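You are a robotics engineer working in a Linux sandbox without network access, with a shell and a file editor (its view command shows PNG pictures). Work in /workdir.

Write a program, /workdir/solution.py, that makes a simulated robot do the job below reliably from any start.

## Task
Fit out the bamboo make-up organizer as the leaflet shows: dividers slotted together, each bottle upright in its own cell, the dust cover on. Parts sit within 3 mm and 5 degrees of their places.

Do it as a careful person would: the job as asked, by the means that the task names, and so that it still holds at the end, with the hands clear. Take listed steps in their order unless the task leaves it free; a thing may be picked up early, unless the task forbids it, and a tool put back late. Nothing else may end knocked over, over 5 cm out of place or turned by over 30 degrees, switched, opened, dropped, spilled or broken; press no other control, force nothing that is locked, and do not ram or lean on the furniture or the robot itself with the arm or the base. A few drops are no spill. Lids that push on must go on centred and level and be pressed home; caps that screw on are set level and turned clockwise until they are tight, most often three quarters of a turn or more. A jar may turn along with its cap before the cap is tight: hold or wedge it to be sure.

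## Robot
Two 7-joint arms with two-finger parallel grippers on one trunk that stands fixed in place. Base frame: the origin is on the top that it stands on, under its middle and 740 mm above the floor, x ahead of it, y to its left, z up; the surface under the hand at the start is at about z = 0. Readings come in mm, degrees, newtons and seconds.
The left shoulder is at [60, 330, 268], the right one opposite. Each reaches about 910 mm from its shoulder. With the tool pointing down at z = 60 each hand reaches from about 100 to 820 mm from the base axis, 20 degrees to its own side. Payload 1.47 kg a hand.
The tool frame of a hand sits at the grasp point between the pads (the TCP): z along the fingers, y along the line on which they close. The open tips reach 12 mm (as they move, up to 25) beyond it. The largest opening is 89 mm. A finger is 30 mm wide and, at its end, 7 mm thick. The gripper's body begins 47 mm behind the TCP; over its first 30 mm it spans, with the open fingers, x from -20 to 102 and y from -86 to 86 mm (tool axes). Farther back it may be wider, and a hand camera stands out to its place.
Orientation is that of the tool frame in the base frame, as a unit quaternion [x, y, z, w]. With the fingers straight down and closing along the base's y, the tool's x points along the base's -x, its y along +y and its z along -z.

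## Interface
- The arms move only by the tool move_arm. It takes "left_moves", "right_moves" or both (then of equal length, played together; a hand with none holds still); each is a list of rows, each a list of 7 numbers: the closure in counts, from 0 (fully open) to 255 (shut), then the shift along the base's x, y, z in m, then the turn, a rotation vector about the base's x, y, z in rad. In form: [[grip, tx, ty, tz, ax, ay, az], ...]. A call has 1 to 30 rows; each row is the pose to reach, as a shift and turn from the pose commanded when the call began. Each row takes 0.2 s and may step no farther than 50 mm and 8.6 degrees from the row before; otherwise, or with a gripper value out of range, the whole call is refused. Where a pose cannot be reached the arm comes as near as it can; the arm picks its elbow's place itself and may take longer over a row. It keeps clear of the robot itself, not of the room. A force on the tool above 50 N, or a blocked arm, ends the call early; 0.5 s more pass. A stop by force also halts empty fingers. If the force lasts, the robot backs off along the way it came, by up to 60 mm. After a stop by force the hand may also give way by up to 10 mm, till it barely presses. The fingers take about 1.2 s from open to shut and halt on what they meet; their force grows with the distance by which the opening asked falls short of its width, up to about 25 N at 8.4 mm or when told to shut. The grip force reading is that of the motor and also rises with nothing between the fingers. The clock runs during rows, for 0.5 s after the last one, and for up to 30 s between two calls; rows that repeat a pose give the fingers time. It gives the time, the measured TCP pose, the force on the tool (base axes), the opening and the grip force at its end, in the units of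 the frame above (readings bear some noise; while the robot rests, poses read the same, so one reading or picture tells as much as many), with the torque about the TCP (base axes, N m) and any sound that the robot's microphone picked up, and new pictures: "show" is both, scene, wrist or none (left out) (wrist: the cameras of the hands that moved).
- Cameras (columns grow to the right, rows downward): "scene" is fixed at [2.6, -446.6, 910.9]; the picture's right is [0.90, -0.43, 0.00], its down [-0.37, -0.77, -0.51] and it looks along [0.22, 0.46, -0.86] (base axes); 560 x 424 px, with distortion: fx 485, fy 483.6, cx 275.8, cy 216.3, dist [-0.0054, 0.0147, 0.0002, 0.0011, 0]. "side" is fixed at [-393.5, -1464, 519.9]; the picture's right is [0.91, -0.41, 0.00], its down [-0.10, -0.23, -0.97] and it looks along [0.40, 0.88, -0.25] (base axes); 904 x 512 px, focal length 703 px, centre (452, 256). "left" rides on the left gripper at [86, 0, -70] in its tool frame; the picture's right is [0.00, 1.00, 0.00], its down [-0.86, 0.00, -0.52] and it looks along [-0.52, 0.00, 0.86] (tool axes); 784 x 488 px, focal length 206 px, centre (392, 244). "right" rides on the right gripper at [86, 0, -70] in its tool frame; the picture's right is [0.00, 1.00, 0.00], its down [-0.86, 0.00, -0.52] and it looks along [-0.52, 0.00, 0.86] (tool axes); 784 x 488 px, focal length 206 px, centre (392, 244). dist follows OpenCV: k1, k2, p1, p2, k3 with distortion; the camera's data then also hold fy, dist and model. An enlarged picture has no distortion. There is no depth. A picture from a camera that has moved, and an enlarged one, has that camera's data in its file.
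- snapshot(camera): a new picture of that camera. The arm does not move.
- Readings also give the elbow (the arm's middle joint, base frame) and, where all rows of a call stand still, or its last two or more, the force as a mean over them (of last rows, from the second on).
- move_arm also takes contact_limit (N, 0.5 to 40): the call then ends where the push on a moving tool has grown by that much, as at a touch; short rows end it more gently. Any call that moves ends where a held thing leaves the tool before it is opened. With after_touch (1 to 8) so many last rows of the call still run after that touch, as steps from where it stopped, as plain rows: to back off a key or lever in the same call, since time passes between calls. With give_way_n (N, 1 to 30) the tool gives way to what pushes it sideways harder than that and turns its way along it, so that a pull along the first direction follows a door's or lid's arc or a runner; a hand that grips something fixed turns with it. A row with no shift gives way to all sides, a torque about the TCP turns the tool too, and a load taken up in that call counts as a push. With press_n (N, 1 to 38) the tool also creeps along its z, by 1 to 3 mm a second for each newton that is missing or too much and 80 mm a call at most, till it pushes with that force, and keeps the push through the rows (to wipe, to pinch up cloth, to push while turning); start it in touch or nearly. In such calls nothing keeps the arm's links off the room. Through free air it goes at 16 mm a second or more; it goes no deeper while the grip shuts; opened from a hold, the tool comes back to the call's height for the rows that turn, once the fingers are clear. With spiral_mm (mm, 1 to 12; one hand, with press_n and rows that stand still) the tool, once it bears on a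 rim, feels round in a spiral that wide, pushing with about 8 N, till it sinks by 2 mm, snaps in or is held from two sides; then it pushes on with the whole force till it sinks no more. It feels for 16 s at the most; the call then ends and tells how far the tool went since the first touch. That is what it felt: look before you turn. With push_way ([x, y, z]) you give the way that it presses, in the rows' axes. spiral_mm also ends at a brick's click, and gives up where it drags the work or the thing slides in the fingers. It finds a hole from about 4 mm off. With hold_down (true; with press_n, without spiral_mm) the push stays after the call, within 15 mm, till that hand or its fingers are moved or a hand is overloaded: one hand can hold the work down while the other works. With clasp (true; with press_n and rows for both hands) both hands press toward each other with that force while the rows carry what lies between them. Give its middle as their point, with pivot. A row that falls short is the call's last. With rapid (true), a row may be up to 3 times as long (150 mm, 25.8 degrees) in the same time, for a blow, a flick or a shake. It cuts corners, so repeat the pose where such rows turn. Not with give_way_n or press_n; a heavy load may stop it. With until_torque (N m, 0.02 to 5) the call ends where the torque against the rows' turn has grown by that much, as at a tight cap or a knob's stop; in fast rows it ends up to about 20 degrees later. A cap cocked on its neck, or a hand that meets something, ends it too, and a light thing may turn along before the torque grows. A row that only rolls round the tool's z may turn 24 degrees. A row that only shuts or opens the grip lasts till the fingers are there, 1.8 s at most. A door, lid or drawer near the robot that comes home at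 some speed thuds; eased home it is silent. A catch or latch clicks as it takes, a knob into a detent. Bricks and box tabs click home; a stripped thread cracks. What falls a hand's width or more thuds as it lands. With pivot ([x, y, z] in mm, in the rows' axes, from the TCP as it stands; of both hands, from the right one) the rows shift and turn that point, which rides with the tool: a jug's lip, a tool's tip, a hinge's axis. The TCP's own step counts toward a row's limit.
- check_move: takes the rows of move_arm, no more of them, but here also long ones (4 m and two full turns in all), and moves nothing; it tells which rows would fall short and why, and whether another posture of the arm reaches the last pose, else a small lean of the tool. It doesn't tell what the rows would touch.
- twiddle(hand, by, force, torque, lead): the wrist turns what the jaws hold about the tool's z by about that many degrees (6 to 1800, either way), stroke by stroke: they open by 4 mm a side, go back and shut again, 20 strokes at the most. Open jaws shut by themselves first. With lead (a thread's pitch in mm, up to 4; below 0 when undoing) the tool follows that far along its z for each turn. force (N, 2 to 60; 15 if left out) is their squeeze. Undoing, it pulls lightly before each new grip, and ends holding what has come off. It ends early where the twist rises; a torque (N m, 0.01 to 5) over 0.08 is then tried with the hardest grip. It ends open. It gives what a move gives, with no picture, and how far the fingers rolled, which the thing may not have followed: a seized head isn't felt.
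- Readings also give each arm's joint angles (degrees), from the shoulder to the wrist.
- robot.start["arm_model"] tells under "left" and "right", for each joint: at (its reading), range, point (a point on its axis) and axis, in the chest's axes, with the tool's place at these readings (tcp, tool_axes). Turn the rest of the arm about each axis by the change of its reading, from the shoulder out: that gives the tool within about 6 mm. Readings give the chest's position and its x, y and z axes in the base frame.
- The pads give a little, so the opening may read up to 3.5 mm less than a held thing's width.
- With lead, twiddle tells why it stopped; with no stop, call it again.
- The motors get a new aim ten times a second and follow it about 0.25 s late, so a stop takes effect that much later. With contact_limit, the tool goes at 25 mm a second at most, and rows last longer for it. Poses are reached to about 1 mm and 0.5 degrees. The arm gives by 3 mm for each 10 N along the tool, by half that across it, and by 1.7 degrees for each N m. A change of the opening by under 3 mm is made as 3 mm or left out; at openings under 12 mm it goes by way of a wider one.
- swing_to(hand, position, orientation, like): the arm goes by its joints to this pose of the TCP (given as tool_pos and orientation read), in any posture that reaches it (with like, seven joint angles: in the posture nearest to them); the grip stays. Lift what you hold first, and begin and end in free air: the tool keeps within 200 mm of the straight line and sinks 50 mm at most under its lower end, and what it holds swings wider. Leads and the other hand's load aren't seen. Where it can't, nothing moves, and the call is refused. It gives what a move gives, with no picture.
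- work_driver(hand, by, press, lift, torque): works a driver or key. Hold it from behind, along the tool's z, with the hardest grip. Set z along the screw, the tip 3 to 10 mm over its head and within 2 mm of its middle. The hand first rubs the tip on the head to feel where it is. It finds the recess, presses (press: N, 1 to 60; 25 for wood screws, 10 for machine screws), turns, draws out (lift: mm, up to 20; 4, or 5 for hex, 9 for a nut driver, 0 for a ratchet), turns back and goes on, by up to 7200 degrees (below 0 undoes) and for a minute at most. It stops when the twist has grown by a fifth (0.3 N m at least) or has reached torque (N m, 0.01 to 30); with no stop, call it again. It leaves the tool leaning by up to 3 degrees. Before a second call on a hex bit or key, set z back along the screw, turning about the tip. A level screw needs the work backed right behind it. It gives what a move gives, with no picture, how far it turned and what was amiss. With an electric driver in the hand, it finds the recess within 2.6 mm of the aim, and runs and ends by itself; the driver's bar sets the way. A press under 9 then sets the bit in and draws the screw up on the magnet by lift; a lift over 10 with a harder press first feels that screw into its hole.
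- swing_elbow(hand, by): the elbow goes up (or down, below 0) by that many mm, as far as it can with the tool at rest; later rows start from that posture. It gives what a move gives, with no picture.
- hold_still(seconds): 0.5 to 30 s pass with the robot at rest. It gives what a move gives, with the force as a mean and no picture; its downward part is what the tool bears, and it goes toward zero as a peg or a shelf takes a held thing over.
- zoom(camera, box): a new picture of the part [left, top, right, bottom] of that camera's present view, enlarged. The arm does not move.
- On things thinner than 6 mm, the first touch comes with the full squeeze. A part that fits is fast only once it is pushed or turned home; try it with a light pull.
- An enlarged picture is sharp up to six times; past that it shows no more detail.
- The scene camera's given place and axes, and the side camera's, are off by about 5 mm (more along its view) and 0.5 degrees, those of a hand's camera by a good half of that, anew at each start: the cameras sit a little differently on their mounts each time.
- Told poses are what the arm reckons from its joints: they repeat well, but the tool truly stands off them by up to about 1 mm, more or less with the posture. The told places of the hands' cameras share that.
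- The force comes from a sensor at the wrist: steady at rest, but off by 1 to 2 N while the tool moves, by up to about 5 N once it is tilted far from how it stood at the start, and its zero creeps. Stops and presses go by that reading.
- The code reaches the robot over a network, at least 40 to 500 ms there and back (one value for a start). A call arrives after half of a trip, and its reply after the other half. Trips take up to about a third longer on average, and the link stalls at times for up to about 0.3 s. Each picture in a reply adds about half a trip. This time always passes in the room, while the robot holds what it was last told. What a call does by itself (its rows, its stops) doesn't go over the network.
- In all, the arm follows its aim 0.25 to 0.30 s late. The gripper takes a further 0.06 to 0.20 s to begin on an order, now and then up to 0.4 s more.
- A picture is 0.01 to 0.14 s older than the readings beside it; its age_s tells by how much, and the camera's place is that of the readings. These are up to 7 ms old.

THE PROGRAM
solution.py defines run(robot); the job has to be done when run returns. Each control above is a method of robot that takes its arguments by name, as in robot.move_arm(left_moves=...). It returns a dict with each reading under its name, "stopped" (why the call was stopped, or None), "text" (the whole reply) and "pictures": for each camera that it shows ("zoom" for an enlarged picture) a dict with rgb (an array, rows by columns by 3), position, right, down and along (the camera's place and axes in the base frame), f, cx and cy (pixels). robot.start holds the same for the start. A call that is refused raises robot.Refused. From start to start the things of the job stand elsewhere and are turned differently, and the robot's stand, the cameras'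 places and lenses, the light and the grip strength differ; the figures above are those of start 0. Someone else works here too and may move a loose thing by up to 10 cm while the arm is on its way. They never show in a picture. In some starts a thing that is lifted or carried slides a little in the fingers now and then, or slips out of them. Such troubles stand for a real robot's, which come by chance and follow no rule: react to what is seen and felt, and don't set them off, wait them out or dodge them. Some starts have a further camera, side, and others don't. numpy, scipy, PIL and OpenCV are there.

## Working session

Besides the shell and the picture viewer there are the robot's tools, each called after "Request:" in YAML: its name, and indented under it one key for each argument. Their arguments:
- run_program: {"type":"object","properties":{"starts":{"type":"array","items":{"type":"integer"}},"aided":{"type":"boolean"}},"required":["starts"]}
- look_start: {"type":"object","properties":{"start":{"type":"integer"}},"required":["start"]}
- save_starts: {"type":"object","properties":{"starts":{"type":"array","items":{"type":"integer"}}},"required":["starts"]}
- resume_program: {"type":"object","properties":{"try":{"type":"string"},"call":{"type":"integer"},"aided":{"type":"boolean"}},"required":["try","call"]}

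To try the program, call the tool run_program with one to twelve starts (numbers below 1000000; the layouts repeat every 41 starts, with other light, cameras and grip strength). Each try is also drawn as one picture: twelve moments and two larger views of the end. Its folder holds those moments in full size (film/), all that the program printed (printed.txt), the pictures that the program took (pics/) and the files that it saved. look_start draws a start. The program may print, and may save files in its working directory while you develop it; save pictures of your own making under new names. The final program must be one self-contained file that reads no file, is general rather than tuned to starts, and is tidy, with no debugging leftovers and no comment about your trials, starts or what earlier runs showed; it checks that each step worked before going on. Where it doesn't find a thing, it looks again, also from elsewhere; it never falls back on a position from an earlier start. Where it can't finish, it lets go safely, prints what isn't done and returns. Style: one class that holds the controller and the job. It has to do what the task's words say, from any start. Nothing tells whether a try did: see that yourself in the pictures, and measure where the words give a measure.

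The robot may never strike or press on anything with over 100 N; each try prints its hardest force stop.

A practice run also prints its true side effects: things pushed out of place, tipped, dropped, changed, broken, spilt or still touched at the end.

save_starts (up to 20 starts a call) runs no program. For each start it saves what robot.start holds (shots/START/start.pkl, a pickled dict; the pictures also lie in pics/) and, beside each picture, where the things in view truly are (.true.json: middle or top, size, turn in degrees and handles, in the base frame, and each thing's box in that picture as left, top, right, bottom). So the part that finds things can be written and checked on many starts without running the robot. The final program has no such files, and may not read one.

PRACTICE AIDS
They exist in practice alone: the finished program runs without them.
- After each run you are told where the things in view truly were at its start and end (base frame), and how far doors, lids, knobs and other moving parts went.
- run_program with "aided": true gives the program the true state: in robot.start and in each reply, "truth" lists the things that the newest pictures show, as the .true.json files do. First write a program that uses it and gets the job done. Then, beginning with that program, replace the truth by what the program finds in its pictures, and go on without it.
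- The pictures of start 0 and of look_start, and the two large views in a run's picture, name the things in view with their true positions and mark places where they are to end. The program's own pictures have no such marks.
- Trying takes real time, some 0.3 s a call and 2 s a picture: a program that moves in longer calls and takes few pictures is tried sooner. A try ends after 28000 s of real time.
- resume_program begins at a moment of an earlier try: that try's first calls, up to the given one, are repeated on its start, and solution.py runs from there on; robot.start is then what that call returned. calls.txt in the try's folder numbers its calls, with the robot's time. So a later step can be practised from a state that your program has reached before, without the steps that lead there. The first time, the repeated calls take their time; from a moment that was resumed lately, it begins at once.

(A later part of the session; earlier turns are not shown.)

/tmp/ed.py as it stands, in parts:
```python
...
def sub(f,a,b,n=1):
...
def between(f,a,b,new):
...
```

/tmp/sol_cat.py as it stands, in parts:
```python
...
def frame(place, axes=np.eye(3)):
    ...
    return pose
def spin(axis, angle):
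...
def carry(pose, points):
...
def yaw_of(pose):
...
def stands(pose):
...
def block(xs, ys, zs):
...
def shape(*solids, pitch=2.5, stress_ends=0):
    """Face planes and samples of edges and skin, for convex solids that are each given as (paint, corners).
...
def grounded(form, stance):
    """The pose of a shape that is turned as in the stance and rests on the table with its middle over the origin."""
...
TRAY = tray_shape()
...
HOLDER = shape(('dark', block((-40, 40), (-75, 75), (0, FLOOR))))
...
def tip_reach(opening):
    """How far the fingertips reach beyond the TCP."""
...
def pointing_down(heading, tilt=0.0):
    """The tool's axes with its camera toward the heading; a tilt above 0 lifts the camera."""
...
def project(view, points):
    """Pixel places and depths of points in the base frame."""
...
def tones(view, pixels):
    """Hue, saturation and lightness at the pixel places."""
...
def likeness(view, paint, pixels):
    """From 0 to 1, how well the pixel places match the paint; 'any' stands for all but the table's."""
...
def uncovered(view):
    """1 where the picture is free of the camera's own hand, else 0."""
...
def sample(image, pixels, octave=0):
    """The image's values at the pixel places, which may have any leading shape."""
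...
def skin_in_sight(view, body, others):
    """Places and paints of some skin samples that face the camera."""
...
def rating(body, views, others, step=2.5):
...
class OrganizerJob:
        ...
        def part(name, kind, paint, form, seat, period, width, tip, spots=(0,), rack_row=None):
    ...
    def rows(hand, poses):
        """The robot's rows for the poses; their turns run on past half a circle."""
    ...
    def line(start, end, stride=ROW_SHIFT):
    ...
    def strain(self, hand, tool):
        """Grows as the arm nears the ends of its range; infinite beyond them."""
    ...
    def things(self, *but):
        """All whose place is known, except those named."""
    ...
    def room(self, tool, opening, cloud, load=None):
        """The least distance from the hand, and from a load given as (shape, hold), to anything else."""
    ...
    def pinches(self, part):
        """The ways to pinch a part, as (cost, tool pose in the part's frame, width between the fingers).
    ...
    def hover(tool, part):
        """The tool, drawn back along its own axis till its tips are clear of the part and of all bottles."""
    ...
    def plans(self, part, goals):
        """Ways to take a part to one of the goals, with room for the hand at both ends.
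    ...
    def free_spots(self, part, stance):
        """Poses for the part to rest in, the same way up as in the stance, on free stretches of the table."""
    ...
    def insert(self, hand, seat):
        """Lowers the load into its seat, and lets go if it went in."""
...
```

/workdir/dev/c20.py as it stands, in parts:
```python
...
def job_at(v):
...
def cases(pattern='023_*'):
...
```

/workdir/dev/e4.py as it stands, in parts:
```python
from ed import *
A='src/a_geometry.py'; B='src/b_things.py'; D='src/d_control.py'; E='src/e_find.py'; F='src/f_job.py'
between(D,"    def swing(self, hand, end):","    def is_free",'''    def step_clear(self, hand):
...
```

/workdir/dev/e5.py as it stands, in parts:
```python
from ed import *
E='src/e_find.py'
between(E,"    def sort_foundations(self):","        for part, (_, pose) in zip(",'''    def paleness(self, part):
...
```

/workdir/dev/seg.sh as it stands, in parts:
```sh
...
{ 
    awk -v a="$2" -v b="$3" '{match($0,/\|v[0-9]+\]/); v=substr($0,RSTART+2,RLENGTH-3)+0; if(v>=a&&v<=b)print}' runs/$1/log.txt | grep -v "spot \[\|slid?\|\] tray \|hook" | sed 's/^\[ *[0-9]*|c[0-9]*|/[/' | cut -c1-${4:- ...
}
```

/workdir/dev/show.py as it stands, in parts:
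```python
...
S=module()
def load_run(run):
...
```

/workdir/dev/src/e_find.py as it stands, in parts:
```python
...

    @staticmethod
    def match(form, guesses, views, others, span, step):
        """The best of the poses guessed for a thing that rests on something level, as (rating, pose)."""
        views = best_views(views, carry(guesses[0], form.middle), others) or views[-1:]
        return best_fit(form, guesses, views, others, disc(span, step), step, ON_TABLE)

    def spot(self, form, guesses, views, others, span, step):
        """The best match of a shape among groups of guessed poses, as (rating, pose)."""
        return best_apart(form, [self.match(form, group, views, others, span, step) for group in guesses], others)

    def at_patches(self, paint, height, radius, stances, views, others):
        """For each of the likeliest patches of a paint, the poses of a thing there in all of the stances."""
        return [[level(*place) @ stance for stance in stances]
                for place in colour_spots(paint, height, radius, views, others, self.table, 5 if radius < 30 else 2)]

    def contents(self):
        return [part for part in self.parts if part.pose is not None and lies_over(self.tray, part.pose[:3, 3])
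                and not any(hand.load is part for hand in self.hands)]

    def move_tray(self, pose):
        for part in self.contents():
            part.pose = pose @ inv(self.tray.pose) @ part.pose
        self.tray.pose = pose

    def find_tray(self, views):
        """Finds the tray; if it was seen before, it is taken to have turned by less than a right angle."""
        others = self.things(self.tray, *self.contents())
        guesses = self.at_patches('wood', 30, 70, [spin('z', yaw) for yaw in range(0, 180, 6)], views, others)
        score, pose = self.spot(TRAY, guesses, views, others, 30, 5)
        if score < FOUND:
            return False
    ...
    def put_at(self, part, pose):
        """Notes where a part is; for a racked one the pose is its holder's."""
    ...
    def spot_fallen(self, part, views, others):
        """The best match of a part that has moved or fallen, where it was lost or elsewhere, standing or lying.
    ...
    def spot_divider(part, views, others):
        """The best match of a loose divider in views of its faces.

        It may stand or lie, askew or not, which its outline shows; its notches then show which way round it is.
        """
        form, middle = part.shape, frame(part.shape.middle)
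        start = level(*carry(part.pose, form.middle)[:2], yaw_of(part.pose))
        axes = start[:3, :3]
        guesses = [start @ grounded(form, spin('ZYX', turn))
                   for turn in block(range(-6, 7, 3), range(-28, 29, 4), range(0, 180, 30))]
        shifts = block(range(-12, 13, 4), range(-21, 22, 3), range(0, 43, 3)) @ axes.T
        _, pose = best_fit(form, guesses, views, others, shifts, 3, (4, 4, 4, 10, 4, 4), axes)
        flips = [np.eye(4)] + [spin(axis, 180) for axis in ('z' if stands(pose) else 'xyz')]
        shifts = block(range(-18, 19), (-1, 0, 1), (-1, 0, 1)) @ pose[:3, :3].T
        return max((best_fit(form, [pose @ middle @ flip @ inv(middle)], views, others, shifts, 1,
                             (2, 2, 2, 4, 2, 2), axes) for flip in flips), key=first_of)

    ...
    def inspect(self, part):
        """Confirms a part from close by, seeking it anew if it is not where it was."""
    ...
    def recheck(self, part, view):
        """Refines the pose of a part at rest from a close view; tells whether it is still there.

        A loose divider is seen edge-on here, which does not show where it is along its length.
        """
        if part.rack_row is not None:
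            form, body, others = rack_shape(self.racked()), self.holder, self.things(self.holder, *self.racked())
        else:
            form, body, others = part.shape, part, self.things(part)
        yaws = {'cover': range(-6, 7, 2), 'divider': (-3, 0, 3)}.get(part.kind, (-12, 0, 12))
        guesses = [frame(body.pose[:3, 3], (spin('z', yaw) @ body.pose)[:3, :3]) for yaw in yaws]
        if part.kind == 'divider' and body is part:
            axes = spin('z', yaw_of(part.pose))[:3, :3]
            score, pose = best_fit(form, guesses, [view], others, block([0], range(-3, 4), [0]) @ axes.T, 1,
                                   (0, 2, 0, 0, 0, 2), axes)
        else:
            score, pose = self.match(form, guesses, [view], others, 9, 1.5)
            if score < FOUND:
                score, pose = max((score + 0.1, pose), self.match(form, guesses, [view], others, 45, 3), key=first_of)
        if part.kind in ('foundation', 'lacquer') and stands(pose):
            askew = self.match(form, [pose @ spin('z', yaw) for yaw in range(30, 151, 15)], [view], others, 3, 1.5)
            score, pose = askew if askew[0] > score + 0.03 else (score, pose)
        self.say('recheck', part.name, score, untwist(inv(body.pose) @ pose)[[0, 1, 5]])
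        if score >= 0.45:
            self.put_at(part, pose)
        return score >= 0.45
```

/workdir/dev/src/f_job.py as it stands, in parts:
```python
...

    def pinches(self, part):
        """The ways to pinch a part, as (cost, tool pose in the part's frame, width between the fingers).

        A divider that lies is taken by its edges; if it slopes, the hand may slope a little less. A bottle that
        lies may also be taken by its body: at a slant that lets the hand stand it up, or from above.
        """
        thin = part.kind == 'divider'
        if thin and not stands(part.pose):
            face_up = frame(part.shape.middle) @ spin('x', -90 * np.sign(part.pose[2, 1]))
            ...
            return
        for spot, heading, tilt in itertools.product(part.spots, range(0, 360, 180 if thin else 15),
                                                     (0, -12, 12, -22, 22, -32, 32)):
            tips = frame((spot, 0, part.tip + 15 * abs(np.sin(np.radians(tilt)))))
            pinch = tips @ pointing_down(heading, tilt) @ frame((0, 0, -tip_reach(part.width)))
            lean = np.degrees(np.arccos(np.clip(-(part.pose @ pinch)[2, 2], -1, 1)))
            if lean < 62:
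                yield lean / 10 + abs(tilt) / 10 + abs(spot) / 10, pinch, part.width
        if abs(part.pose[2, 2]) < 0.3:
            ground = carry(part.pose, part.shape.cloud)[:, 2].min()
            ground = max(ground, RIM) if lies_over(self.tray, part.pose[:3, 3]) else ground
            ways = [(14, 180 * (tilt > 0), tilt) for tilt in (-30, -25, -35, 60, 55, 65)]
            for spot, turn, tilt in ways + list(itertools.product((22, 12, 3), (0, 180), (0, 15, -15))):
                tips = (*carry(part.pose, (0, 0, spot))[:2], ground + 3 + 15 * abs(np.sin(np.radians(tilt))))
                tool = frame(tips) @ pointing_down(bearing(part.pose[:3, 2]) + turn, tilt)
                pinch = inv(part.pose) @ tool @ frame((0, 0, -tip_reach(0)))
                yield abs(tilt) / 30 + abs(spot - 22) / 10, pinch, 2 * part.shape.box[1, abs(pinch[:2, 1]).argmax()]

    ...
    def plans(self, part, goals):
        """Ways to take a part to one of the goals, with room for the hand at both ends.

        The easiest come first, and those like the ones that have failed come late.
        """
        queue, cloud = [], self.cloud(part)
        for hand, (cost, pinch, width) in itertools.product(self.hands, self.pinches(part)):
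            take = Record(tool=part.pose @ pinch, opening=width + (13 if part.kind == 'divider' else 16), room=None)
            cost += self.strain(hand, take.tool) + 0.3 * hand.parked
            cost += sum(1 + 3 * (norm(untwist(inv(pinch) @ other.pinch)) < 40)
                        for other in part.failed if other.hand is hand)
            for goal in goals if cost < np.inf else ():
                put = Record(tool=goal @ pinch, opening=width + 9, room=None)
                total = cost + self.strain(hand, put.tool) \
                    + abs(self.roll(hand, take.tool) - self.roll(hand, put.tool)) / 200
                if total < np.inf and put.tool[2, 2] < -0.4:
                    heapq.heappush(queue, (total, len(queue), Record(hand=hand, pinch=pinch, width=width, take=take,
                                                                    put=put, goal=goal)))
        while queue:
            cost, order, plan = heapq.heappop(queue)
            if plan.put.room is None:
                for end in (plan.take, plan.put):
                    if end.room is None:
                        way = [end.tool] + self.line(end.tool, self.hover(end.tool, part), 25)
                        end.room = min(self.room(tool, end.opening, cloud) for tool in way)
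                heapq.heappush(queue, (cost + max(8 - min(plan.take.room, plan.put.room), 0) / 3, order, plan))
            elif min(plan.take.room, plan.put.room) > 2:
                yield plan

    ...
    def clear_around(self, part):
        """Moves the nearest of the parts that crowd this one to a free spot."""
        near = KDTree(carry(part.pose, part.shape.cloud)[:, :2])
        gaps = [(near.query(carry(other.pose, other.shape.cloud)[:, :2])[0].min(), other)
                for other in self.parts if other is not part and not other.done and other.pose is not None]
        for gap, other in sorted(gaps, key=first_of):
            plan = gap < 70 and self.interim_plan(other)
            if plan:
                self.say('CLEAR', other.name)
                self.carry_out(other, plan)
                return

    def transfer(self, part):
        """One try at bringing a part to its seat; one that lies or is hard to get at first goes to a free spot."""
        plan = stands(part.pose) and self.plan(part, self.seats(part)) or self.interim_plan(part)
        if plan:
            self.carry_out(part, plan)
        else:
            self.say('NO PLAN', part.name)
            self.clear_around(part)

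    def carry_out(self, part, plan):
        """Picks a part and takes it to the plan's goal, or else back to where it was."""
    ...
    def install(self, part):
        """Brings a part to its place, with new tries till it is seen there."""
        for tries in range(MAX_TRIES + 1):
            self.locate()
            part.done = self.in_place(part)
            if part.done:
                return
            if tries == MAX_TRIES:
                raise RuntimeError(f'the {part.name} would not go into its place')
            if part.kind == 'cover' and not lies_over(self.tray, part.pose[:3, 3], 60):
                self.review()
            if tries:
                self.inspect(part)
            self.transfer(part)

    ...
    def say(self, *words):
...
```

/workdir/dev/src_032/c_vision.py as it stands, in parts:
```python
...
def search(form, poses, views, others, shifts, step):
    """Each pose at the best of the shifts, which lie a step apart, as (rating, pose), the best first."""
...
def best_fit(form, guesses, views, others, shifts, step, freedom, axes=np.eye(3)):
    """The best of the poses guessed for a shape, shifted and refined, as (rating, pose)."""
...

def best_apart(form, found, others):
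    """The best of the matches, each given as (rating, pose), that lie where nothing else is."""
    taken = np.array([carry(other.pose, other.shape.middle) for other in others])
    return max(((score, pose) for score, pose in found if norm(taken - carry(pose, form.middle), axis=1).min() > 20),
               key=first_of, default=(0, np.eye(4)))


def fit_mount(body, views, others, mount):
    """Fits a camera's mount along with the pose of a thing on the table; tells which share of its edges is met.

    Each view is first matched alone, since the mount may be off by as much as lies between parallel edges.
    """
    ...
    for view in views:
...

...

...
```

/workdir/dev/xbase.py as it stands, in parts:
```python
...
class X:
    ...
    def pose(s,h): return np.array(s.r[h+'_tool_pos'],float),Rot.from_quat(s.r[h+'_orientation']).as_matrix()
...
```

View /tmp/m.png

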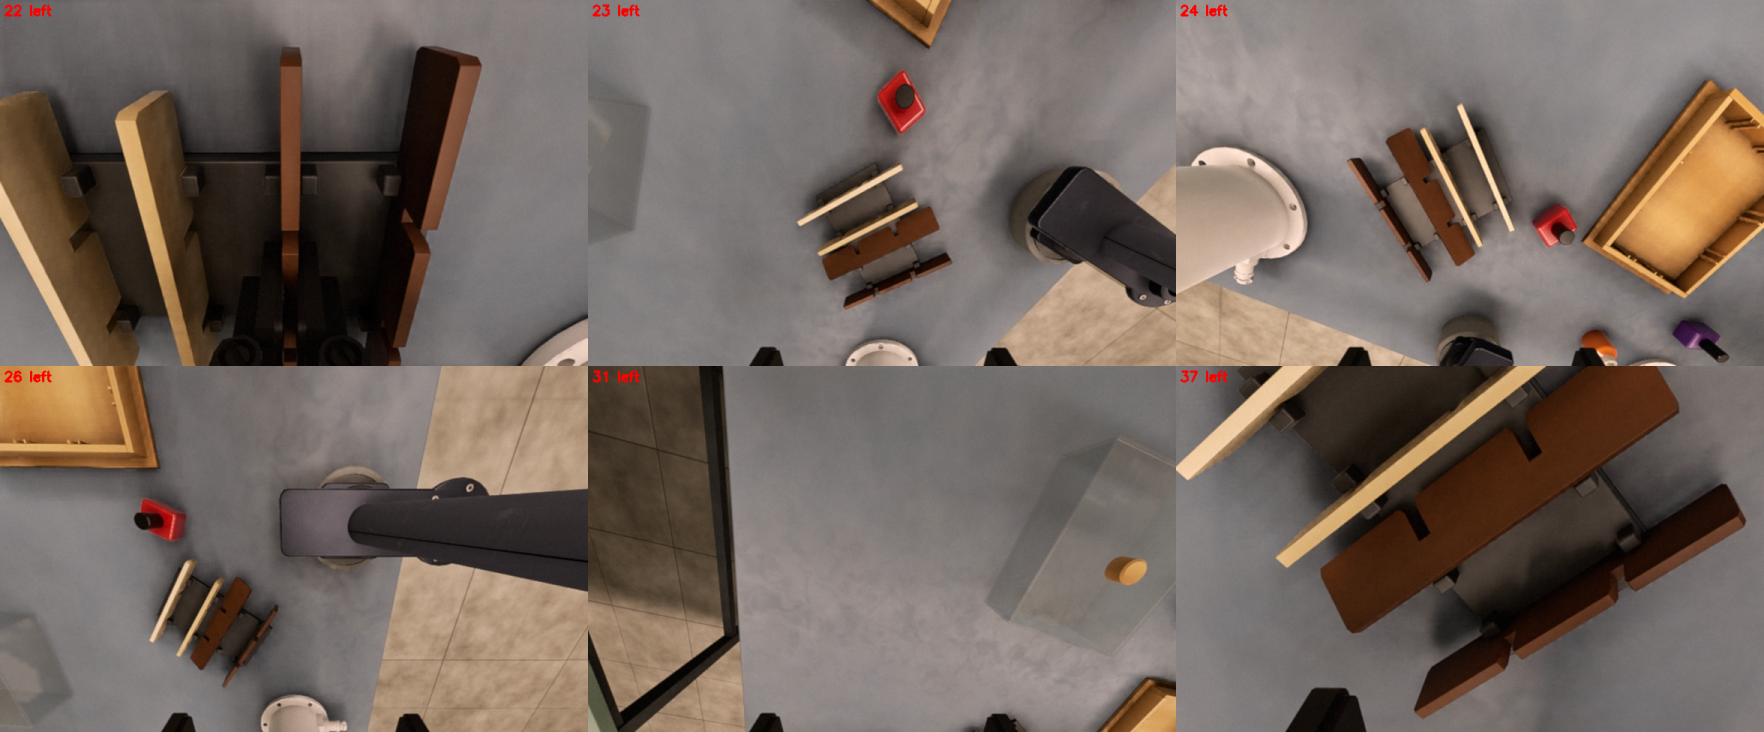

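```bash
cd /workdir/dev && cp -r src src_037 && cat ed.py load.py && cat > c28.py <<'E'
import sys,collections; sys.path.insert(0,'/workdir/dev')
from c20 import *
for run,i,name in (('037_start108',54,'long divider 2'),('037_start111',33,'long divider 2'),('037_start111',25,'long divider 1'),('037_start107',58,'short divider 1'),('037_start108',27,'long divider 1')):
    V=load_run(run); J=job_at(V[min(i+1,len(V)-1)])
    for h in J.hands: h.parked=False; h.tool=None
    p=[q for q in J.parts if q.name==name][0]
    goals=[S.frame(S.MEETING_PLACE)@S.spin('x',l)@S.spin('z',y) for l in(45,-45) for y in(0,180)]
    print(run,name,S.carry(p.pose,p.shape.middle).round(),'tilt %.0f'%np.degrees(np.arccos(p.pose[2,2])))
    cloud=J.cloud(p); rows=[]
    for c,pinch,w in J.pinches(p):
        t=p.pose@pinch; way=[t]+J.line(t,J.hover(t,p),25)
        rows.append((round(min(J.room(x,w+13,cloud) for x in way),1),round(J.room(t,w+13,cloud),1),[round(J.strain(h,t),1) for h in J.hands],int(pinch[0,3]),round(np.degrees(np.arccos(-t[2,2])))))
    print('  ',sorted(rows,key=lambda r:-r[0])[:5])
    print('  plans',len(list(J.plans(p,goals))),len(list(J.plans(p,J.free_spots(p,p.pose)))))
E
python3 c28.py
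```

```text
import re
def sub(f,a,b,n=1):
    p='/workdir/dev/'+f; s=open(p).read()
    assert s.count(a)>=1,(f,a[:60]); assert n!=1 or s.count(a)==1,('many',f,a[:60])
    open(p,'w').write(s.replace(a,b))
def between(f,a,b,new):
    p='/workdir/dev/'+f; s=open(p).read(); i=s.index(a); j=s.index(b,i+1) if b else len(s)
    open(p,'w').write(s[:i]+new+s[j:])
import glob,pickle,numpy as np,cv2,sys
from types import SimpleNamespace as Record
def source(): return '\n'.join(open(f).read() for f in sorted(glob.glob('/workdir/dev/src/*.py')))
def module():
    import types
    m=types.ModuleType('sol'); open('/tmp/sol_cat.py','w').write(source()); exec(compile(source(),'/tmp/sol_cat.py','exec'),m.__dict__); return m
TRUTH=pickle.load(open('/workdir/dev/truth.pkl','rb'))
SURVEY=(12,26,36,11,23,4,20,34,6,25)
np.set_printoptions(precision=2,suppress=True,linewidth=160)
def mkview(S,v,mounts,reading=None,hand=None):
    from scipy.spatial.transform import Rotation as R
    r=reading or v['reading']; h=hand or v['cam']
    told=S.frame(v['position'],R.from_matrix(np.array([v['right'],v['down'],v['along']]).T).as_matrix())
    tool=S.frame(r[h+'_tool_pos'],R.from_quat(r[h+'_orientation']).as_matrix())
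    return Record(rgb=v['rgb'],told=told,mount=mounts[h],focal=v['f'],centre=np.array([v['cx'],v['cy']])-.5,tool=tool,opening=r[h+'_opening'],cache={},hand=h,tag=v.get('tag'))
def newmounts(): return {h:Record(pose=np.eye(4)) for h in('left','right')}
def overlay(S,view,bodies,others=(),scale=1,col=(0,255,0),im=None):
    if im is None:
        im=view.rgb[...,::-1].copy(); m=S.uncovered(view)<.5; im[m]=im[m]*.7+(0,0,60)
        im=cv2.resize(im,None,fx=scale,fy=scale,interpolation=cv2.INTER_CUBIC)
    for b in bodies:
        P=S.outline(view,b,[o for o in others if o is not b])[0]; uv,d=S.project(view,P)
        for u in ((uv+.5)*scale).astype(int):
            if 0<=u[0]<im.shape[1] and 0<=u[1]<im.shape[0]: im[u[1],u[0]]=col
    return im
def true_of(s,word): return [t for t in TRUTH[s] if word in t['name']]
037_start108 long divider 2 [125. 203.  12.] tilt 150
   [(np.float64(-11.2), np.float64(-11.2), [np.float64(3.3), np.float64(0.8)], -73, 46), (np.float64(-11.2), np.float64(-11.2), [np.float64(0.1), inf], -73, 46), (np.float64(-11.2), np.float64(-11.2), [np.float64(5.4), np.float64(8.5)], 73, 46), (np.float64(-11.2), np.float64(-11.2), [np.float64(4.4), inf], 73, 46), (np.float64(-11.2), np.float64(-11.2), [np.float64(3.3), np.float64(1.2)], -57, 46)]
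  plans 0 0
037_start111 long divider 2 [193. 309.  10.] tilt 120
   [(np.float64(0.5), np.float64(0.5), [inf, inf], 73, 16), (np.float64(0.0), np.float64(0.0), [inf, inf], -73, 16), (np.float64(0.0), np.float64(0.0), [inf, inf], -73, 16), (np.float64(0.0), np.float64(0.5), [inf, np.float64(6.8)], 73, 16), (np.float64(0.0), np.float64(0.0), [inf, inf], -57, 16)]
  plans 0 0
037_start111 long divider 1 [247. 324.  18.] tilt 118
   [(np.float64(0.0), np.float64(0.0), [inf, inf], -73, 28), (np.float64(0.0), np.float64(0.0), [inf, inf], -73, 28), (np.float64(0.0), np.float64(0.0), [inf, inf], -73, 28), (np.float64(0.0), np.float64(0.0), [inf, inf], -73, 28), (np.float64(0.0), np.float64(0.0), [inf, inf], -73, 14)]
  plans 0 0
037_start107 short divider 1 [135. 147.  19.] tilt 122
   [(np.float64(0.0), np.float64(0.0), [inf, inf], -61, 32), (np.float64(0.0), np.float64(0.0), [inf, np.float64(6.4)], -61, 32), (np.float64(0.0), np.float64(0.0), [inf, inf], -61, 32), (np.float64(0.0), np.float64(0.0), [inf, np.float64(6.3)], -61, 32), (np.float64(0.0), np.float64(0.0), [inf, inf], -61, 18)]
  plans 0 0
037_start108 long divider 1 [178. 215.  19.] tilt 124
   [(np.float64(0.0), np.float64(0.0), [inf, np.float64(1.6)], -73, 34), (np.float64(0.0), np.float64(0.0), [np.float64(0.9), inf], -73, 34), (np.float64(0.0), np.float64(0.0), [inf, np.float64(1.6)], -73, 34), (np.float64(0.0), np.float64(0.0), [np.float64(0.9), inf], -73, 34), (np.float64(0.0), np.float64(0.0), [inf, np.float64(1.8)], -73, 20)]
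  plans 0 0
```

```bash
cd /workdir && grep -h -A1 "\] study" runs/037_*/log.txt | grep -v "^--" | paste - - | sed 's/\[ *[0-9]*|c[0-9]*|//g' | cut -c1-120 | awk '!s[$0]++' | head -70
```

```text
v25] study 0.40 2	v25]   true study [ 4.55  0.91 10.  ] yaw -0.06 tilt 0 0.00
v28] study 0.68 2	v28]   true study [-0.34  0.71 -0.22] yaw -0.09 tilt 0 0.32
v43] study 0.73 2	v43]   true study [ 0.13  0.88 -0.09] yaw -0.11 tilt 0 0.35
v58] study 0.86 2	v58]   true study [-0.32 -0.33 -0.72] yaw 0.12 tilt 123 122.27
v64] study 0.87 2	v64]   true study [ 0.14 -0.02 -0.7 ] yaw 0.27 tilt 123 122.16
v68] study 0.87 2	v68]   true study [-0.02 -0.23 -0.64] yaw 0.26 tilt 123 122.23
v72] study 0.88 2	v72]   true study [-0.35 -0.17 -0.82] yaw 0.21 tilt 123 122.23
v76] study 0.87 2	v76]   true study [-0.53 -0.29 -0.72] yaw 0.15 tilt 123 122.29
v79] study 0.88 2	v79]   true study [ 0.01  0.1  -0.71] yaw 0.23 tilt 123 122.25
v81] study 0.87 2	v81]   true study [-0.38 -0.67 -0.47] yaw 0.24 tilt 123 122.33
v84] study 0.87 2	v84]   true study [-0.46 -0.41 -0.38] yaw 0.13 tilt 123 122.40
v87] study 0.88 2	v87]   true study [-0.14 -0.09 -0.96] yaw 0.23 tilt 123 122.26
v27] study 0.60 2	v27]   true study [-0.21 -0.43 -1.17] yaw -0.18 tilt 124 123.51
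v33] study 0.71 2	v33]   true study [-0.2  -0.55 -0.93] yaw -0.18 tilt 124 123.67
v38] study 0.71 2	v38]   true study [-0.22 -0.35 -1.08] yaw -0.10 tilt 124 123.82
v43] study 0.73 2	v43]   true study [-0.81  0.35 -0.13] yaw 0.03 tilt 0 0.11
v54] study 0.59 2	v54]   true study [ 0.01  0.32 -1.43] yaw -0.21 tilt 129 150.45
v56] study 0.70 2	v56]   true study [-1.58  1.6  -2.81] yaw -0.44 tilt 129 140.44
v58] study 0.65 2	v58]   true study [-0.01  0.3  -1.32] yaw -0.22 tilt 129 129.15
v60] study 0.69 2	v60]   true study [-0.99  1.45 -3.01] yaw -0.35 tilt 129 140.35
v62] study 0.65 2	v62]   true study [-0.04  0.49 -1.11] yaw -0.23 tilt 129 129.13
v64] study 0.69 2	v64]   true study [-1.14  1.71 -2.74] yaw -0.38 tilt 129 140.49
v66] study 0.54 2	v66]   true study [-0.12  0.98 -1.67] yaw -0.22 tilt 129 151.18
v68] study 0.50 2	v68]   true study [ 0.05  0.27 -1.4 ] yaw -0.22 tilt 129 29.57
v73] study 0.58 2	v73]   true study [ 0.92 -0.74  1.18] yaw -0.29 tilt 129 119.60
v25] study 0.73 2	v25]   true study [ 0.23  0.58 -0.97] yaw 0.13 tilt 0 0.05
v40] study 0.77 2	v40]   true study [ 0.01  0.29 -0.81] yaw -0.39 tilt 0 0.07
v55] study 0.77 2	v55]   true study [ 0.71  0.35 -0.85] yaw -0.04 tilt 0 0.18
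v70] study 0.89 2	v70]   true study [ 0.55  0.01 -0.32] yaw 0.13 tilt 90 89.93
v75] study 0.74 2	v75]   true study [-0.73 -0.21 -0.6 ] yaw 0.01 tilt 0 0.16
v25] study 0.71 2	v25]   true study [-0.3  -0.16 -0.24] yaw 0.13 tilt 0 0.14
v40] study 0.74 2	v40]   true study [-0.38 -0.53 -1.  ] yaw 0.28 tilt 8 8.09
v55] study 0.77 2	v55]   true study [ 0.65  0.64 -0.23] yaw 0.38 tilt 1 0.69
v70] study 0.84 2	v70]   true study [ 0.47 -0.58 -0.67] yaw 0.08 tilt 124 124.07
v75] study 0.55 2	v75]   true study [ 1.3   6.32 -2.63] yaw 0.39 tilt 0 24.87
v25] study 0.62 2	v25]   true study [-0.06 -0.66 -0.98] yaw 0.42 tilt 118 117.75
v27] study 0.62 2	v27]   true study [-0.13 -0.76 -0.97] yaw 0.65 tilt 118 117.63
v33] study 0.78 2	v33]   true study [-0.1   1.11 -0.95] yaw 0.42 tilt 118 117.97
v39] study 0.77 2	v39]   true study [-0.23  0.88 -1.1 ] yaw 0.34 tilt 118 117.98
v43] study 0.77 2	v43]   true study [-0.23  1.1  -1.1 ] yaw 0.38 tilt 118 118.00
v47] study 0.77 2	v47]   true study [-0.08  0.94 -0.99] yaw 0.48 tilt 118 118.00
v51] study 0.77 2	v51]   true study [ 0.04  0.95 -1.05] yaw 0.42 tilt 118 118.04
v55] study 0.77 2	v55]   true study [-0.1   0.95 -1.19] yaw 0.37 tilt 118 118.06
v59] study 0.77 2	v59]   true study [-0.1   0.76 -1.03] yaw 0.46 tilt 118 117.99
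v38] study 0.32 2	v38]   true study [-19.7   40.48  15.5 ] yaw 72.01 tilt 124 90.00
v47] study 0.18 2	v47]   true study [ 6.69 27.14 15.5 ] yaw -88.51 tilt 124 90.00
v64] study 0.33 2	v64]   true study [29.61 25.04 20.5 ] yaw 71.72 tilt 0 90.00
v81] study 0.19 2	v81]   true study [-38.84 -46.06  15.5 ] yaw 80.49 tilt 124 90.00
```

```bash
cd /workdir && python3 dev/show.py 037_start108 32 33 53 54 55 56 && cat dev/c22.py
```

```text
"""offline divider studies"""
import sys,re,glob,time; sys.path.insert(0,'/workdir/dev')
from c20 import *
from multiprocessing import Pool
def one(d):
    run=d.split('/')[-1]; V=None; name=None; n=0; out=[]
    for l in open(d+'/log.txt'):
        m=re.search(r'(?:find|plan|recheck) ((?:long|short) divider \d|\w+ \w+)',l)
        if m: name=m[1]
        m=re.match(r'.*\|v(\d+)\] study',l)
        if m and 'divider' in name:
            n+=1
            if run=='028_start85' and n>1 or run=='030_start96' and n>6: continue
            V=V or load_run(run); i=int(m[1])
            J=job_at(V[i]); p=[p for p in J.parts if p.name==name][0]
            if p.pose is None: continue
            t0=time.process_time(); score,pose=J.spot_divider(p,V[i-1:i+1],J.things(p))
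            c=S.carry(pose,p.shape.middle); ts=[t for t in V[i].truth if name.split()[0] in t['name'] and 'divider' in t['name']]
            t=min(ts,key=lambda t:norm(c-t['centre'])); z=S.carry(pose,p.shape.corners)[:,2]
            tilt=np.degrees(np.arccos(pose[2,2].clip(-1,1))); e=[*(t['centre']-c)@S.spin('z',S.yaw_of(pose))[:3,:3],tilt-t['tilt']]
            out.append(np.abs(e))
            if norm(e[:3])>1.9 or abs(e[3])>3.5 or score<.68 or '96' in run: print(run[:3]+run[9:],i,name,'%.2f'%score,np.round(e,1),'tilt',t['tilt'],t['foot_top_z'],np.round([z.min(),z.max()]),'%.1fs'%(time.process_time()-t0),flush=True)
            V[i].cache.clear(); V[i-1].cache.clear()
    return out
if __name__=='__main__':
  errs=sum(Pool(2).map(one,sorted(glob.glob('/workdir/runs/02[58]_*')+glob.glob('/workdir/runs/03*')),1),[])
  print(len(errs),np.median(errs,0).round(2),np.percentile(errs,85,axis=0).round(2))
```

View /tmp/m.png

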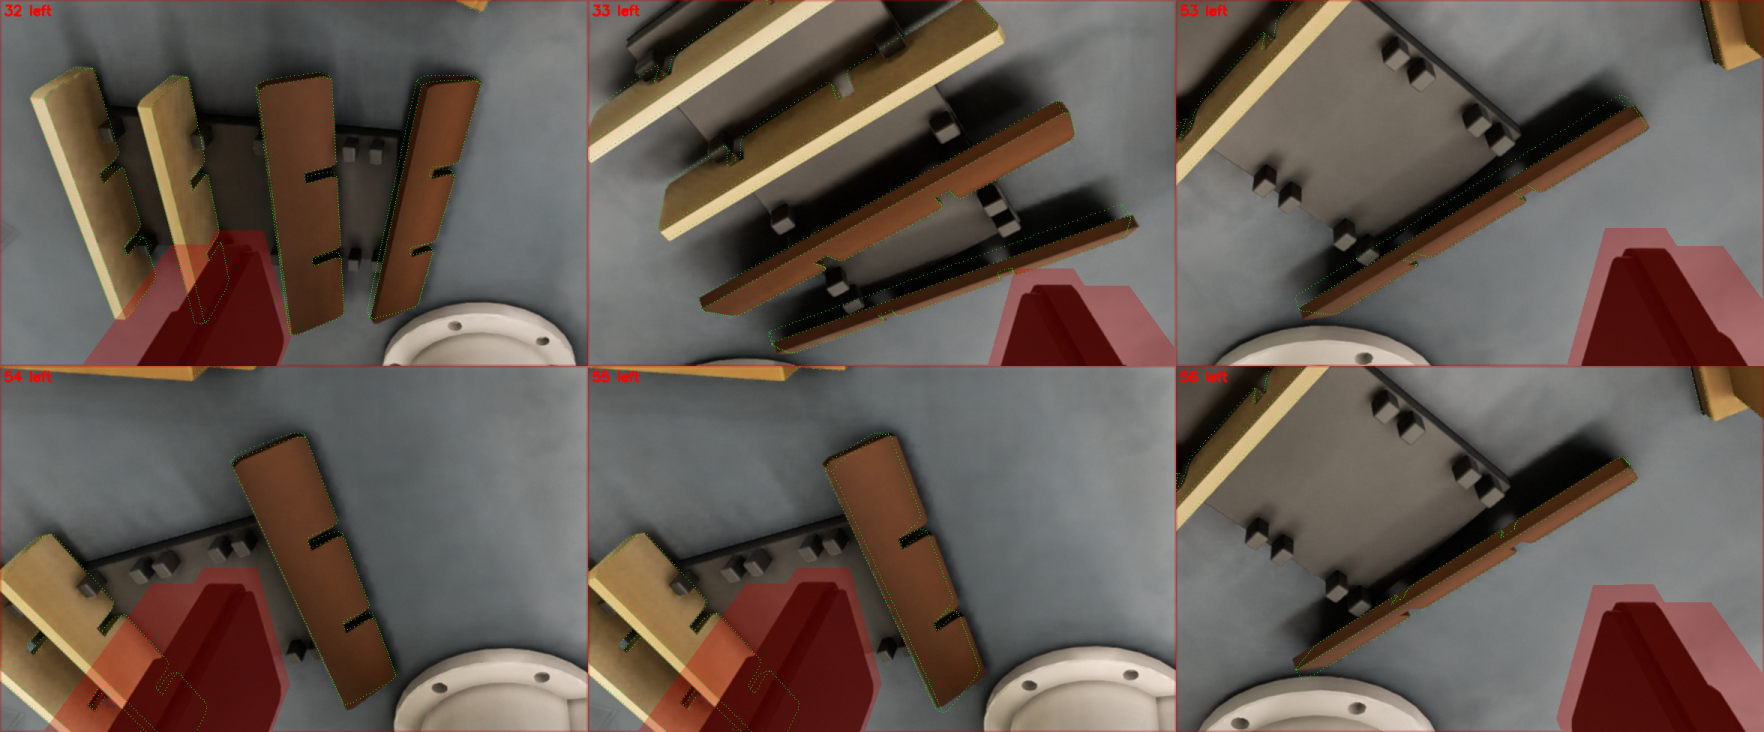

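```bash
cd /workdir/dev && cat > /tmp/e1.py <<'E'
from ed import *
between('src/e_find.py',"        guesses = [start @ grounded(form, spin('ZYX', turn))","        flips = [np.eye(4)]","""        shifts, found = block(range(-12, 13, 4), range(-21, 22, 3), range(0, 43, 3)) @ axes.T, []
        for roll in range(0, 180, 30):
            guesses = [start @ grounded(form, spin('ZYX', turn))
                       for turn in block(range(-6, 7, 3), range(-28, 29, 4), [roll])]
            _, pose = best_fit(form, guesses, views, others, shifts, 3, (4, 4, 4, 10, 4, 4), axes)
            guesses = [pose @ middle @ spin('x', more) @ inv(middle) for more in range(-15, 16, 5)]
            found.append(best_fit(form, guesses, views, others, block([0], range(-4, 5), range(-4, 5)) @ axes.T, 1,
                                  (2, 2, 2, 4, 2, 2), axes))
        _, pose = max(found, key=first_of)
""")
between('src/c_vision.py',"def best_apart(form, found, others):","def fit_mount",'''def best_apart(form, found, others):
    """The best of the matches, each given as (rating, pose), that lie where no other part is."""
    taken = np.array([carry(other.pose, other.shape.middle) for other in others if other.shape not in (TRAY, HOLDER)])
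    apart = min(20, 2.5 * np.ptp(form.box, axis=0).min())
    return max(((score, pose) for score, pose in found
                if norm(taken - carry(pose, form.middle), axis=1).min() > apart), key=first_of, default=(0, np.eye(4)))


''')
sub('src/c_vision.py',"    taken = np.array([carry(other.pose, other.shape.middle) for other in others if other.shape not in (TRAY, HOLDER)])",
"    taken = np.array([carry(other.pose, other.shape.middle) for other in others\n                      if other.shape is not TRAY and other.shape is not HOLDER])")
E
python3 /tmp/e1.py 2>&1 || PYTHONPATH=. python3 /tmp/e1.py
cat > c29.py <<'E'
"""offline divider studies, chosen cases"""
import sys,re,glob,time; sys.path.insert(0,'/workdir/dev')
from c20 import *
from multiprocessing import Pool
CASES={'037_start107':(25,58),'037_start108':(27,54,56,66,68,73),'037_start110':(40,70,75),'037_start111':(25,),'037_start109':(25,70)}
def one(run):
    V=load_run(run); name=None
    for l in open(f'/workdir/runs/{run}/log.txt'):
        m=re.search(r'(?:find|plan|PLAN|recheck) ((?:long|short) divider \d|\w+ \w+)',l)
        if m: name=m[1]
        m=re.match(r'.*\|v(\d+)\] study',l)
        if m and int(m[1]) in CASES[run]:
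            i=int(m[1]); J=job_at(V[i]); p=[p for p in J.parts if p.name==name][0]
            t0=time.process_time(); score,pose=J.spot_divider(p,V[i-1:i+1],J.things(p))
            c=S.carry(pose,p.shape.middle); ts=[t for t in V[i].truth if name.split()[0] in t['name'] and 'divider' in t['name']]
            t=min(ts,key=lambda t:norm(c-t['centre'])); z=S.carry(pose,p.shape.corners)[:,2]
            tilt=np.degrees(np.arccos(pose[2,2].clip(-1,1))); e=[*(t['centre']-c)@S.spin('z',S.yaw_of(pose))[:3,:3],tilt-t['tilt']]
            print(run[:3]+run[9:],i,name,'%.2f'%score,np.round(e,1),'tilt',t['tilt'],t['foot_top_z'],np.round([z.min(),z.max()]),'%.1fs'%(time.process_time()-t0),flush=True)
            V[i].cache.clear(); V[i-1].cache.clear()
if __name__=='__main__': Pool(2).map(one,sorted(CASES,key=lambda r:-len(CASES[r])),1)
E
grep -n "apart" src/c_vision.py; timeout 570 python3 c29.py
```

```text
170:    """Each pose at the best of the shifts, which lie a step apart, as (rating, pose), the best first."""
313:def best_apart(form, found, others):
317:    apart = min(20, 2.5 * np.ptp(form.box, axis=0).min())
319:                if norm(taken - carry(pose, form.middle), axis=1).min() > apart), key=first_of, default=(0, np.eye(4)))
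037110 40 long divider 2 0.73 [-0.4 -0.5 -1.   0.1] tilt 8 [2.0, 53.0] [ 2. 54.] 44.8s
037108 27 long divider 1 0.60 [-0.2 -0.4 -1.2 -0.5] tilt 124 [8.0, 29.0] [ 9. 30.] 46.6s
037110 70 short divider 2 0.84 [ 0.5 -0.6 -0.7  0.1] tilt 124 [8.0, 29.0] [ 9. 30.] 42.9s
037108 54 long divider 2 0.70 [-0.8  1.7 -3.  11.3] tilt 129 [0.0, 23.0] [ 1. 27.] 45.8s
037110 75 short divider 2 0.59 [ 0.4  0.4 -0.6  0. ] tilt 0 [0.0, 30.0] [ 1. 31.] 47.6s
037108 56 long divider 2 0.70 [-0.9  1.6 -2.8 11.4] tilt 129 [0.0, 23.0] [ 1. 27.] 45.3s
037107 25 long divider 1 0.67 [ 0.2 -1.  -0.3  0.4] tilt 0 [18.0, 48.0] [18. 48.] 47.6s
037108 66 long divider 2 0.67 [ 0.1  1.3 -2.9 11.8] tilt 129 [0.0, 23.0] [ 0. 27.] 45.7s
037108 68 long divider 2 0.68 [-0.9  1.9 -3.4  9.7] tilt 129 [0.0, 23.0] [ 2. 27.] 47.2s
037107 58 short divider 1 0.87 [-0.3 -0.3 -0.7 -0.7] tilt 123 [8.0, 29.0] [ 9. 29.] 52.9s
037108 73 long divider 2 0.67 [ 0.1  0.4 -1.   0.1] tilt 129 [0.0, 23.0] [ 1. 23.] 48.7s
037109 25 long divider 1 0.72 [ 0.2  0.6 -1.   0. ] tilt 0 [8.0, 38.0] [ 9. 39.] 47.9s
037111 25 long divider 1 0.81 [-0.4 -1.1 -1.4  0.3] tilt 0 [8.0, 38.0] [ 9. 40.] 49.0s
037109 70 short divider 2 0.89 [ 0.6  0.  -0.3 -0.1] tilt 90 [18.0, 23.0] [19. 24.] 53.6s
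```

```bash
cd /workdir/dev && cat > /tmp/e2.py <<'E'
from ed import *
sub('src/e_find.py',"        _, pose = max(found, key=first_of)\n        flips","        _, pose = best_apart(form, found, others)\n        flips")
between('src/f_job.py',"    def pinches(self, part):","        if abs(part.pose[2, 2]) < 0.3:\n            ground",'''    @staticmethod
    def edge_pinches(part):
        """The ways to take a lying divider by its edges. If it slopes, the hand may slope less or stay upright."""
        face_up = frame(part.shape.middle) @ spin('x', -90 * np.sign(part.pose[2, 1]))
        slope, end = np.degrees(np.arcsin((part.pose @ face_up)[2, 1])), part.shape.box[1, 0] - 3
        skews = {0, slope.clip(-14, 14), slope} if abs(slope) > 10 else {0}
        for spot, side, skew, depth, heading, tilt in itertools.product(
                (end, 57, 45, 30, 15), (-1, 1), skews, (5, 1.3), (0, 180), (0, 20, -20)):
            tips = frame((side * spot, 0, 0)) @ spin('x', -skew) @ frame((0, 0, (abs(tilt) - abs(skew)) / 4 - depth))
            yield (abs(spot - 45) / 15 + (depth < 5) + abs(skew) / 10 + abs(tilt) / 6,
                   face_up @ tips @ pointing_down(heading, tilt) @ frame((0, 0, -tip_reach(30))),
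                   30 if abs(skew) < 20 else 29)

    def pinches(self, part):
        """The ways to pinch a part, as (cost, tool pose in the part's frame, width between the fingers).

        A bottle that lies may also be taken by its body: at a slant that lets the hand stand it up, or from above.
        """
        thin = part.kind == 'divider'
        if thin and not stands(part.pose):
            yield from self.edge_pinches(part)
            return
        for spot, higher, heading, tilt in itertools.product(
                part.spots, (0, 5) if thin else [0], range(0, 360, 180 if thin else 15), (0, -12, 12, -22, 22, -32, 32)):
            tips = frame((spot, 0, part.tip + higher + 15 * abs(np.sin(np.radians(tilt)))))
            pinch = tips @ pointing_down(heading, tilt) @ frame((0, 0, -tip_reach(part.width)))
            lean = np.degrees(np.arccos(np.clip(-(part.pose @ pinch)[2, 2], -1, 1)))
            if lean < 62:
                yield (lean + abs(tilt) + abs(spot)) / 10 + higher / 4, pinch, part.width
''')
sub('src/f_job.py',"opening=width + (13 if part.kind == 'divider' else 16)","opening=width + (11 if part.kind == 'divider' else 16)")
sub('src/f_job.py',"""                self.carry_out(other, plan)
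                return
""","""                self.carry_out(other, plan)
                self.inspect(other)
                return

    def prefer_twin(self, part):
        \"\"\"Lets a part that lies trade places with one just like it that still stands ready.\"\"\"
        for twin in self.parts:
            if twin.shape is part.shape and not twin.done and stands(twin.pose) and not stands(part.pose):
                self.say('TWIN', part.name)
                for key in ('pose', 'rack_row', 'failed'):
                    vars(part)[key], vars(twin)[key] = vars(twin)[key], vars(part)[key]
""")
sub('src/f_job.py',"""            if tries:
                self.inspect(part)
""","""            if tries or not stands(part.pose):
                self.inspect(part)
                self.prefer_twin(part)
""")
sub('src/e_find.py',"""        if part.kind == 'divider' and body is part:
            axes""","""        loose = part.kind == 'divider' and body is part
        if loose:
            axes""")
sub('src/e_find.py',"""        if score >= 0.45:
            self.put_at(part, pose)
        return score >= 0.45""","""        there = score >= (0.35 if loose else 0.45)
        if there:
            self.put_at(part, pose)
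        return there""")
E
PYTHONPATH=. python3 /tmp/e2.py
sed -i "s/w+13/w+11/g; s/\[round(J.strain(h,t),1) for h in J.hands\]/[float(round(J.strain(h,t),1)) for h in J.hands]/; s/round(min(J.room(x,w+11,cloud) for x in way),1),round(J.room(t,w+11,cloud),1)/float(round(min(J.room(x,w+11,cloud) for x in way),1))/; s/('037_start108',54,/('037_start108',58,/; s/\[:5\]/[:3]/" c28.py; time python3 c28.py
cat > c30.py <<'E'
from c20 import *
ok=n=0
for run,V,i,name,last,ts in cases('037_*'):
    J=job_at(V[i]); p=[p for p in J.parts if p.name==name][0]; p.last_seen=last; p.pose=None
    t0=time.process_time(); score,pose=J.spot_fallen(p,[V[i]],J.things(p))
    c=S.carry(pose,p.shape.middle); t=min(ts,key=lambda t:norm(c-t[0]))
    print(run[4:],i,name,'%.2f'%score,(c-t[0]).round(),'tilt',t[2],round(np.degrees(np.arccos(pose[2,2].clip(-1,1)))),'%.1fs'%(time.process_time()-t0),flush=True)
    V[i].cache.clear()
E
timeout 480 python3 c30.py
```

```text
037_start108 long divider 2 [125. 203.  12.] tilt 129
   [(4.2, [1.0, inf], 73, 0), (4.2, [inf, 1.6], 73, 0), (4.2, [1.7, inf], 57, 0)]
  plans 0 116
037_start111 long divider 2 [193. 309.  10.] tilt 120
start107 23 long divider 1 0.68 [ -1.  -3. -10.] tilt 0 0 10.2s
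start107 41 long divider 2 0.71 [  1.  13. -10.] tilt 0 0 9.0s
start107 56 short divider 1 0.84 [-0.  0. -0.] tilt 123 120 9.4s
start107 62 short divider 2 0.87 [-1.  1. -1.] tilt 90 90 9.3s
start108 23 long divider 1 0.31 [ 0.  1. -0.] tilt 124 120 10.3s
start108 31 long divider 2 0.52 [ 1.  1. -1.] tilt 129 120 10.3s
start109 23 long divider 1 0.70 [-1.  0.  0.] tilt 0 0 9.5s
start109 38 long divider 2 0.70 [-1. -0.  0.] tilt 0 0 8.6s
start109 53 short divider 1 0.67 [-0.  1.  0.] tilt 0 0 8.7s
start109 68 short divider 2 0.74 [ 6. 15. -0.] tilt 90 90 7.8s
start110 23 long divider 1 0.68 [ 0.  0. -0.] tilt 0 0 9.7s
start110 38 long divider 2 0.64 [-3.  1. -4.] tilt 8 0 8.9s
start110 53 short divider 1 0.62 [ -1.   3. -10.] tilt 1 0 8.5s
start110 68 short divider 2 0.83 [ 0.  0. -1.] tilt 124 120 7.7s
start111 23 long divider 1 0.58 [1. 0. 1.] tilt 118 120 9.9s
start111 31 long divider 2 0.68 [2. 0. 3.] tilt 107 120 9.2s
start111 37 short divider 2 0.82 [ 1.  0. -0.] tilt 118 120 8.9s
start112 23 long divider 1 0.31 [ 1.  1. -0.] tilt 124 120 9.7s/workdir/dev/c28.py:12: RuntimeWarning: invalid value encountered in arccos
  rows.append((float(round(min(J.room(x,w+11,cloud) for x in way),1)),[float(round(J.strain(h,t),1)) for h in J.hands],int(pinch[0,3]),round(np.degrees(np.arccos(-t[2,2])))))
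Traceback (most recent call last):
  File "/workdir/dev/c28.py", line 12, in <module>
    rows.append((float(round(min(J.room(x,w+11,cloud) for x in way),1)),[float(round(J.strain(h,t),1)) for h in J.hands],int(pinch[0,3]),round(np.degrees(np.arccos(-t[2,2])))))
                                                                                                                                         ~~~~~^^^^^^^^^^^^^^^^^^^^^^^^^^^^^^^^
ValueError: cannot convert float NaN to integer

real	0m42.946s
user	0m42.664s
sys	0m0.144s
```

```bash
cd /workdir/dev && cat > c31.py <<'E'
from c20 import *
for run,V,i,name,last,ts in cases('037_*'):
    if i!=23: continue
    J=job_at(V[i]); p=[p for p in J.parts if p.name==name][0]; p.last_seen=last; p.pose=None
    O=J.things(p); v=V[i]
    score,pose=J.spot_fallen(p,[v],O); b=Record(shape=p.shape,pose=pose)
    pts,paints=S.skin_in_sight(v,b,O); px=S.project(v,pts)[0]; t=np.array(S.tones(v,px))
    print(run,'%.2f'%score,'rating %.2f'%S.rating(b,[v],O),'paint %.2f'%S.likeness(v,'walnut',px).mean(),np.percentile(t,[15,50,85],axis=1).T.round().tolist())
    for k in (20,24):
      v=V[k]; J=job_at(v); q=[q for q in J.parts if q.name=='long divider 2'][0]
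      pts,paints=S.skin_in_sight(v,q,J.things(q)); px=S.project(v,pts)[0]; m=S.sample(S.uncovered(v),px)>.5
      if m.sum()>3: t=np.array(S.tones(v,px[m])); print('     racked',k,'paint %.2f'%S.likeness(v,'walnut',px[m]).mean(),np.percentile(t,[15,50,85],axis=1).T.round().tolist())
E
timeout 500 python3 c31.py
```

```text
037_start107 0.68 rating 0.68 paint 0.93 [[52.0, 55.0, 57.0], [35.0, 40.0, 44.0], [32.0, 42.0, 46.0]]
     racked 20 paint 0.84 [[41.0, 52.0, 55.0], [26.0, 39.0, 53.0], [5.0, 28.0, 40.0]]
     racked 24 paint 0.45 [[30.0, 42.0, 54.0], [7.0, 17.0, 40.0], [1.0, 2.0, 22.0]]
037_start108 0.31 rating 0.46 paint 0.34 [[52.0, 55.0, 56.0], [45.0, 66.0, 71.0], [15.0, 21.0, 26.0]]
     racked 20 paint 0.86 [[48.0, 55.0, 57.0], [30.0, 43.0, 51.0], [8.0, 35.0, 41.0]]
     racked 24 paint 0.68 [[33.0, 40.0, 54.0], [13.0, 32.0, 46.0], [2.0, 4.0, 22.0]]
037_start109 0.70 rating 0.70 paint 0.92 [[50.0, 54.0, 56.0], [31.0, 39.0, 42.0], [18.0, 43.0, 47.0]]
     racked 20 paint 0.94 [[36.0, 53.0, 54.0], [31.0, 42.0, 45.0], [6.0, 40.0, 45.0]]
     racked 24 paint 0.52 [[30.0, 40.0, 51.0], [7.0, 24.0, 37.0], [2.0, 3.0, 5.0]]
037_start110 0.68 rating 0.68 paint 0.88 [[39.0, 44.0, 53.0], [19.0, 37.0, 54.0], [3.0, 6.0, 26.0]]
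     racked 20 paint 0.93 [[35.0, 52.0, 54.0], [36.0, 48.0, 53.0], [5.0, 34.0, 39.0]]
     racked 24 paint 0.48 [[30.0, 37.0, 46.0], [9.0, 27.0, 44.0], [1.0, 3.0, 9.0]]
037_start111 0.58 rating 0.58 paint 0.56 [[52.0, 55.0, 56.0], [55.0, 63.0, 69.0], [16.0, 20.0, 23.0]]
     racked 20 paint 0.84 [[46.0, 54.0, 57.0], [17.0, 34.0, 42.0], [13.0, 40.0, 43.0]]
     racked 24 paint 0.56 [[31.0, 36.0, 52.0], [9.0, 38.0, 47.0], [2.0, 4.0, 12.0]]
037_start112 0.31 rating 0.46 paint 0.10 [[52.0, 53.0, 55.0], [70.0, 76.0, 79.0], [18.0, 21.0, 23.0]]
     racked 20 paint 0.76 [[43.0, 52.0, 54.0], [18.0, 37.0, 60.0], [12.0, 31.0, 39.0]]
     racked 24 paint 0.80 [[38.0, 42.0, 51.0], [23.0, 39.0, 60.0], [4.0, 9.0, 24.0]]
```

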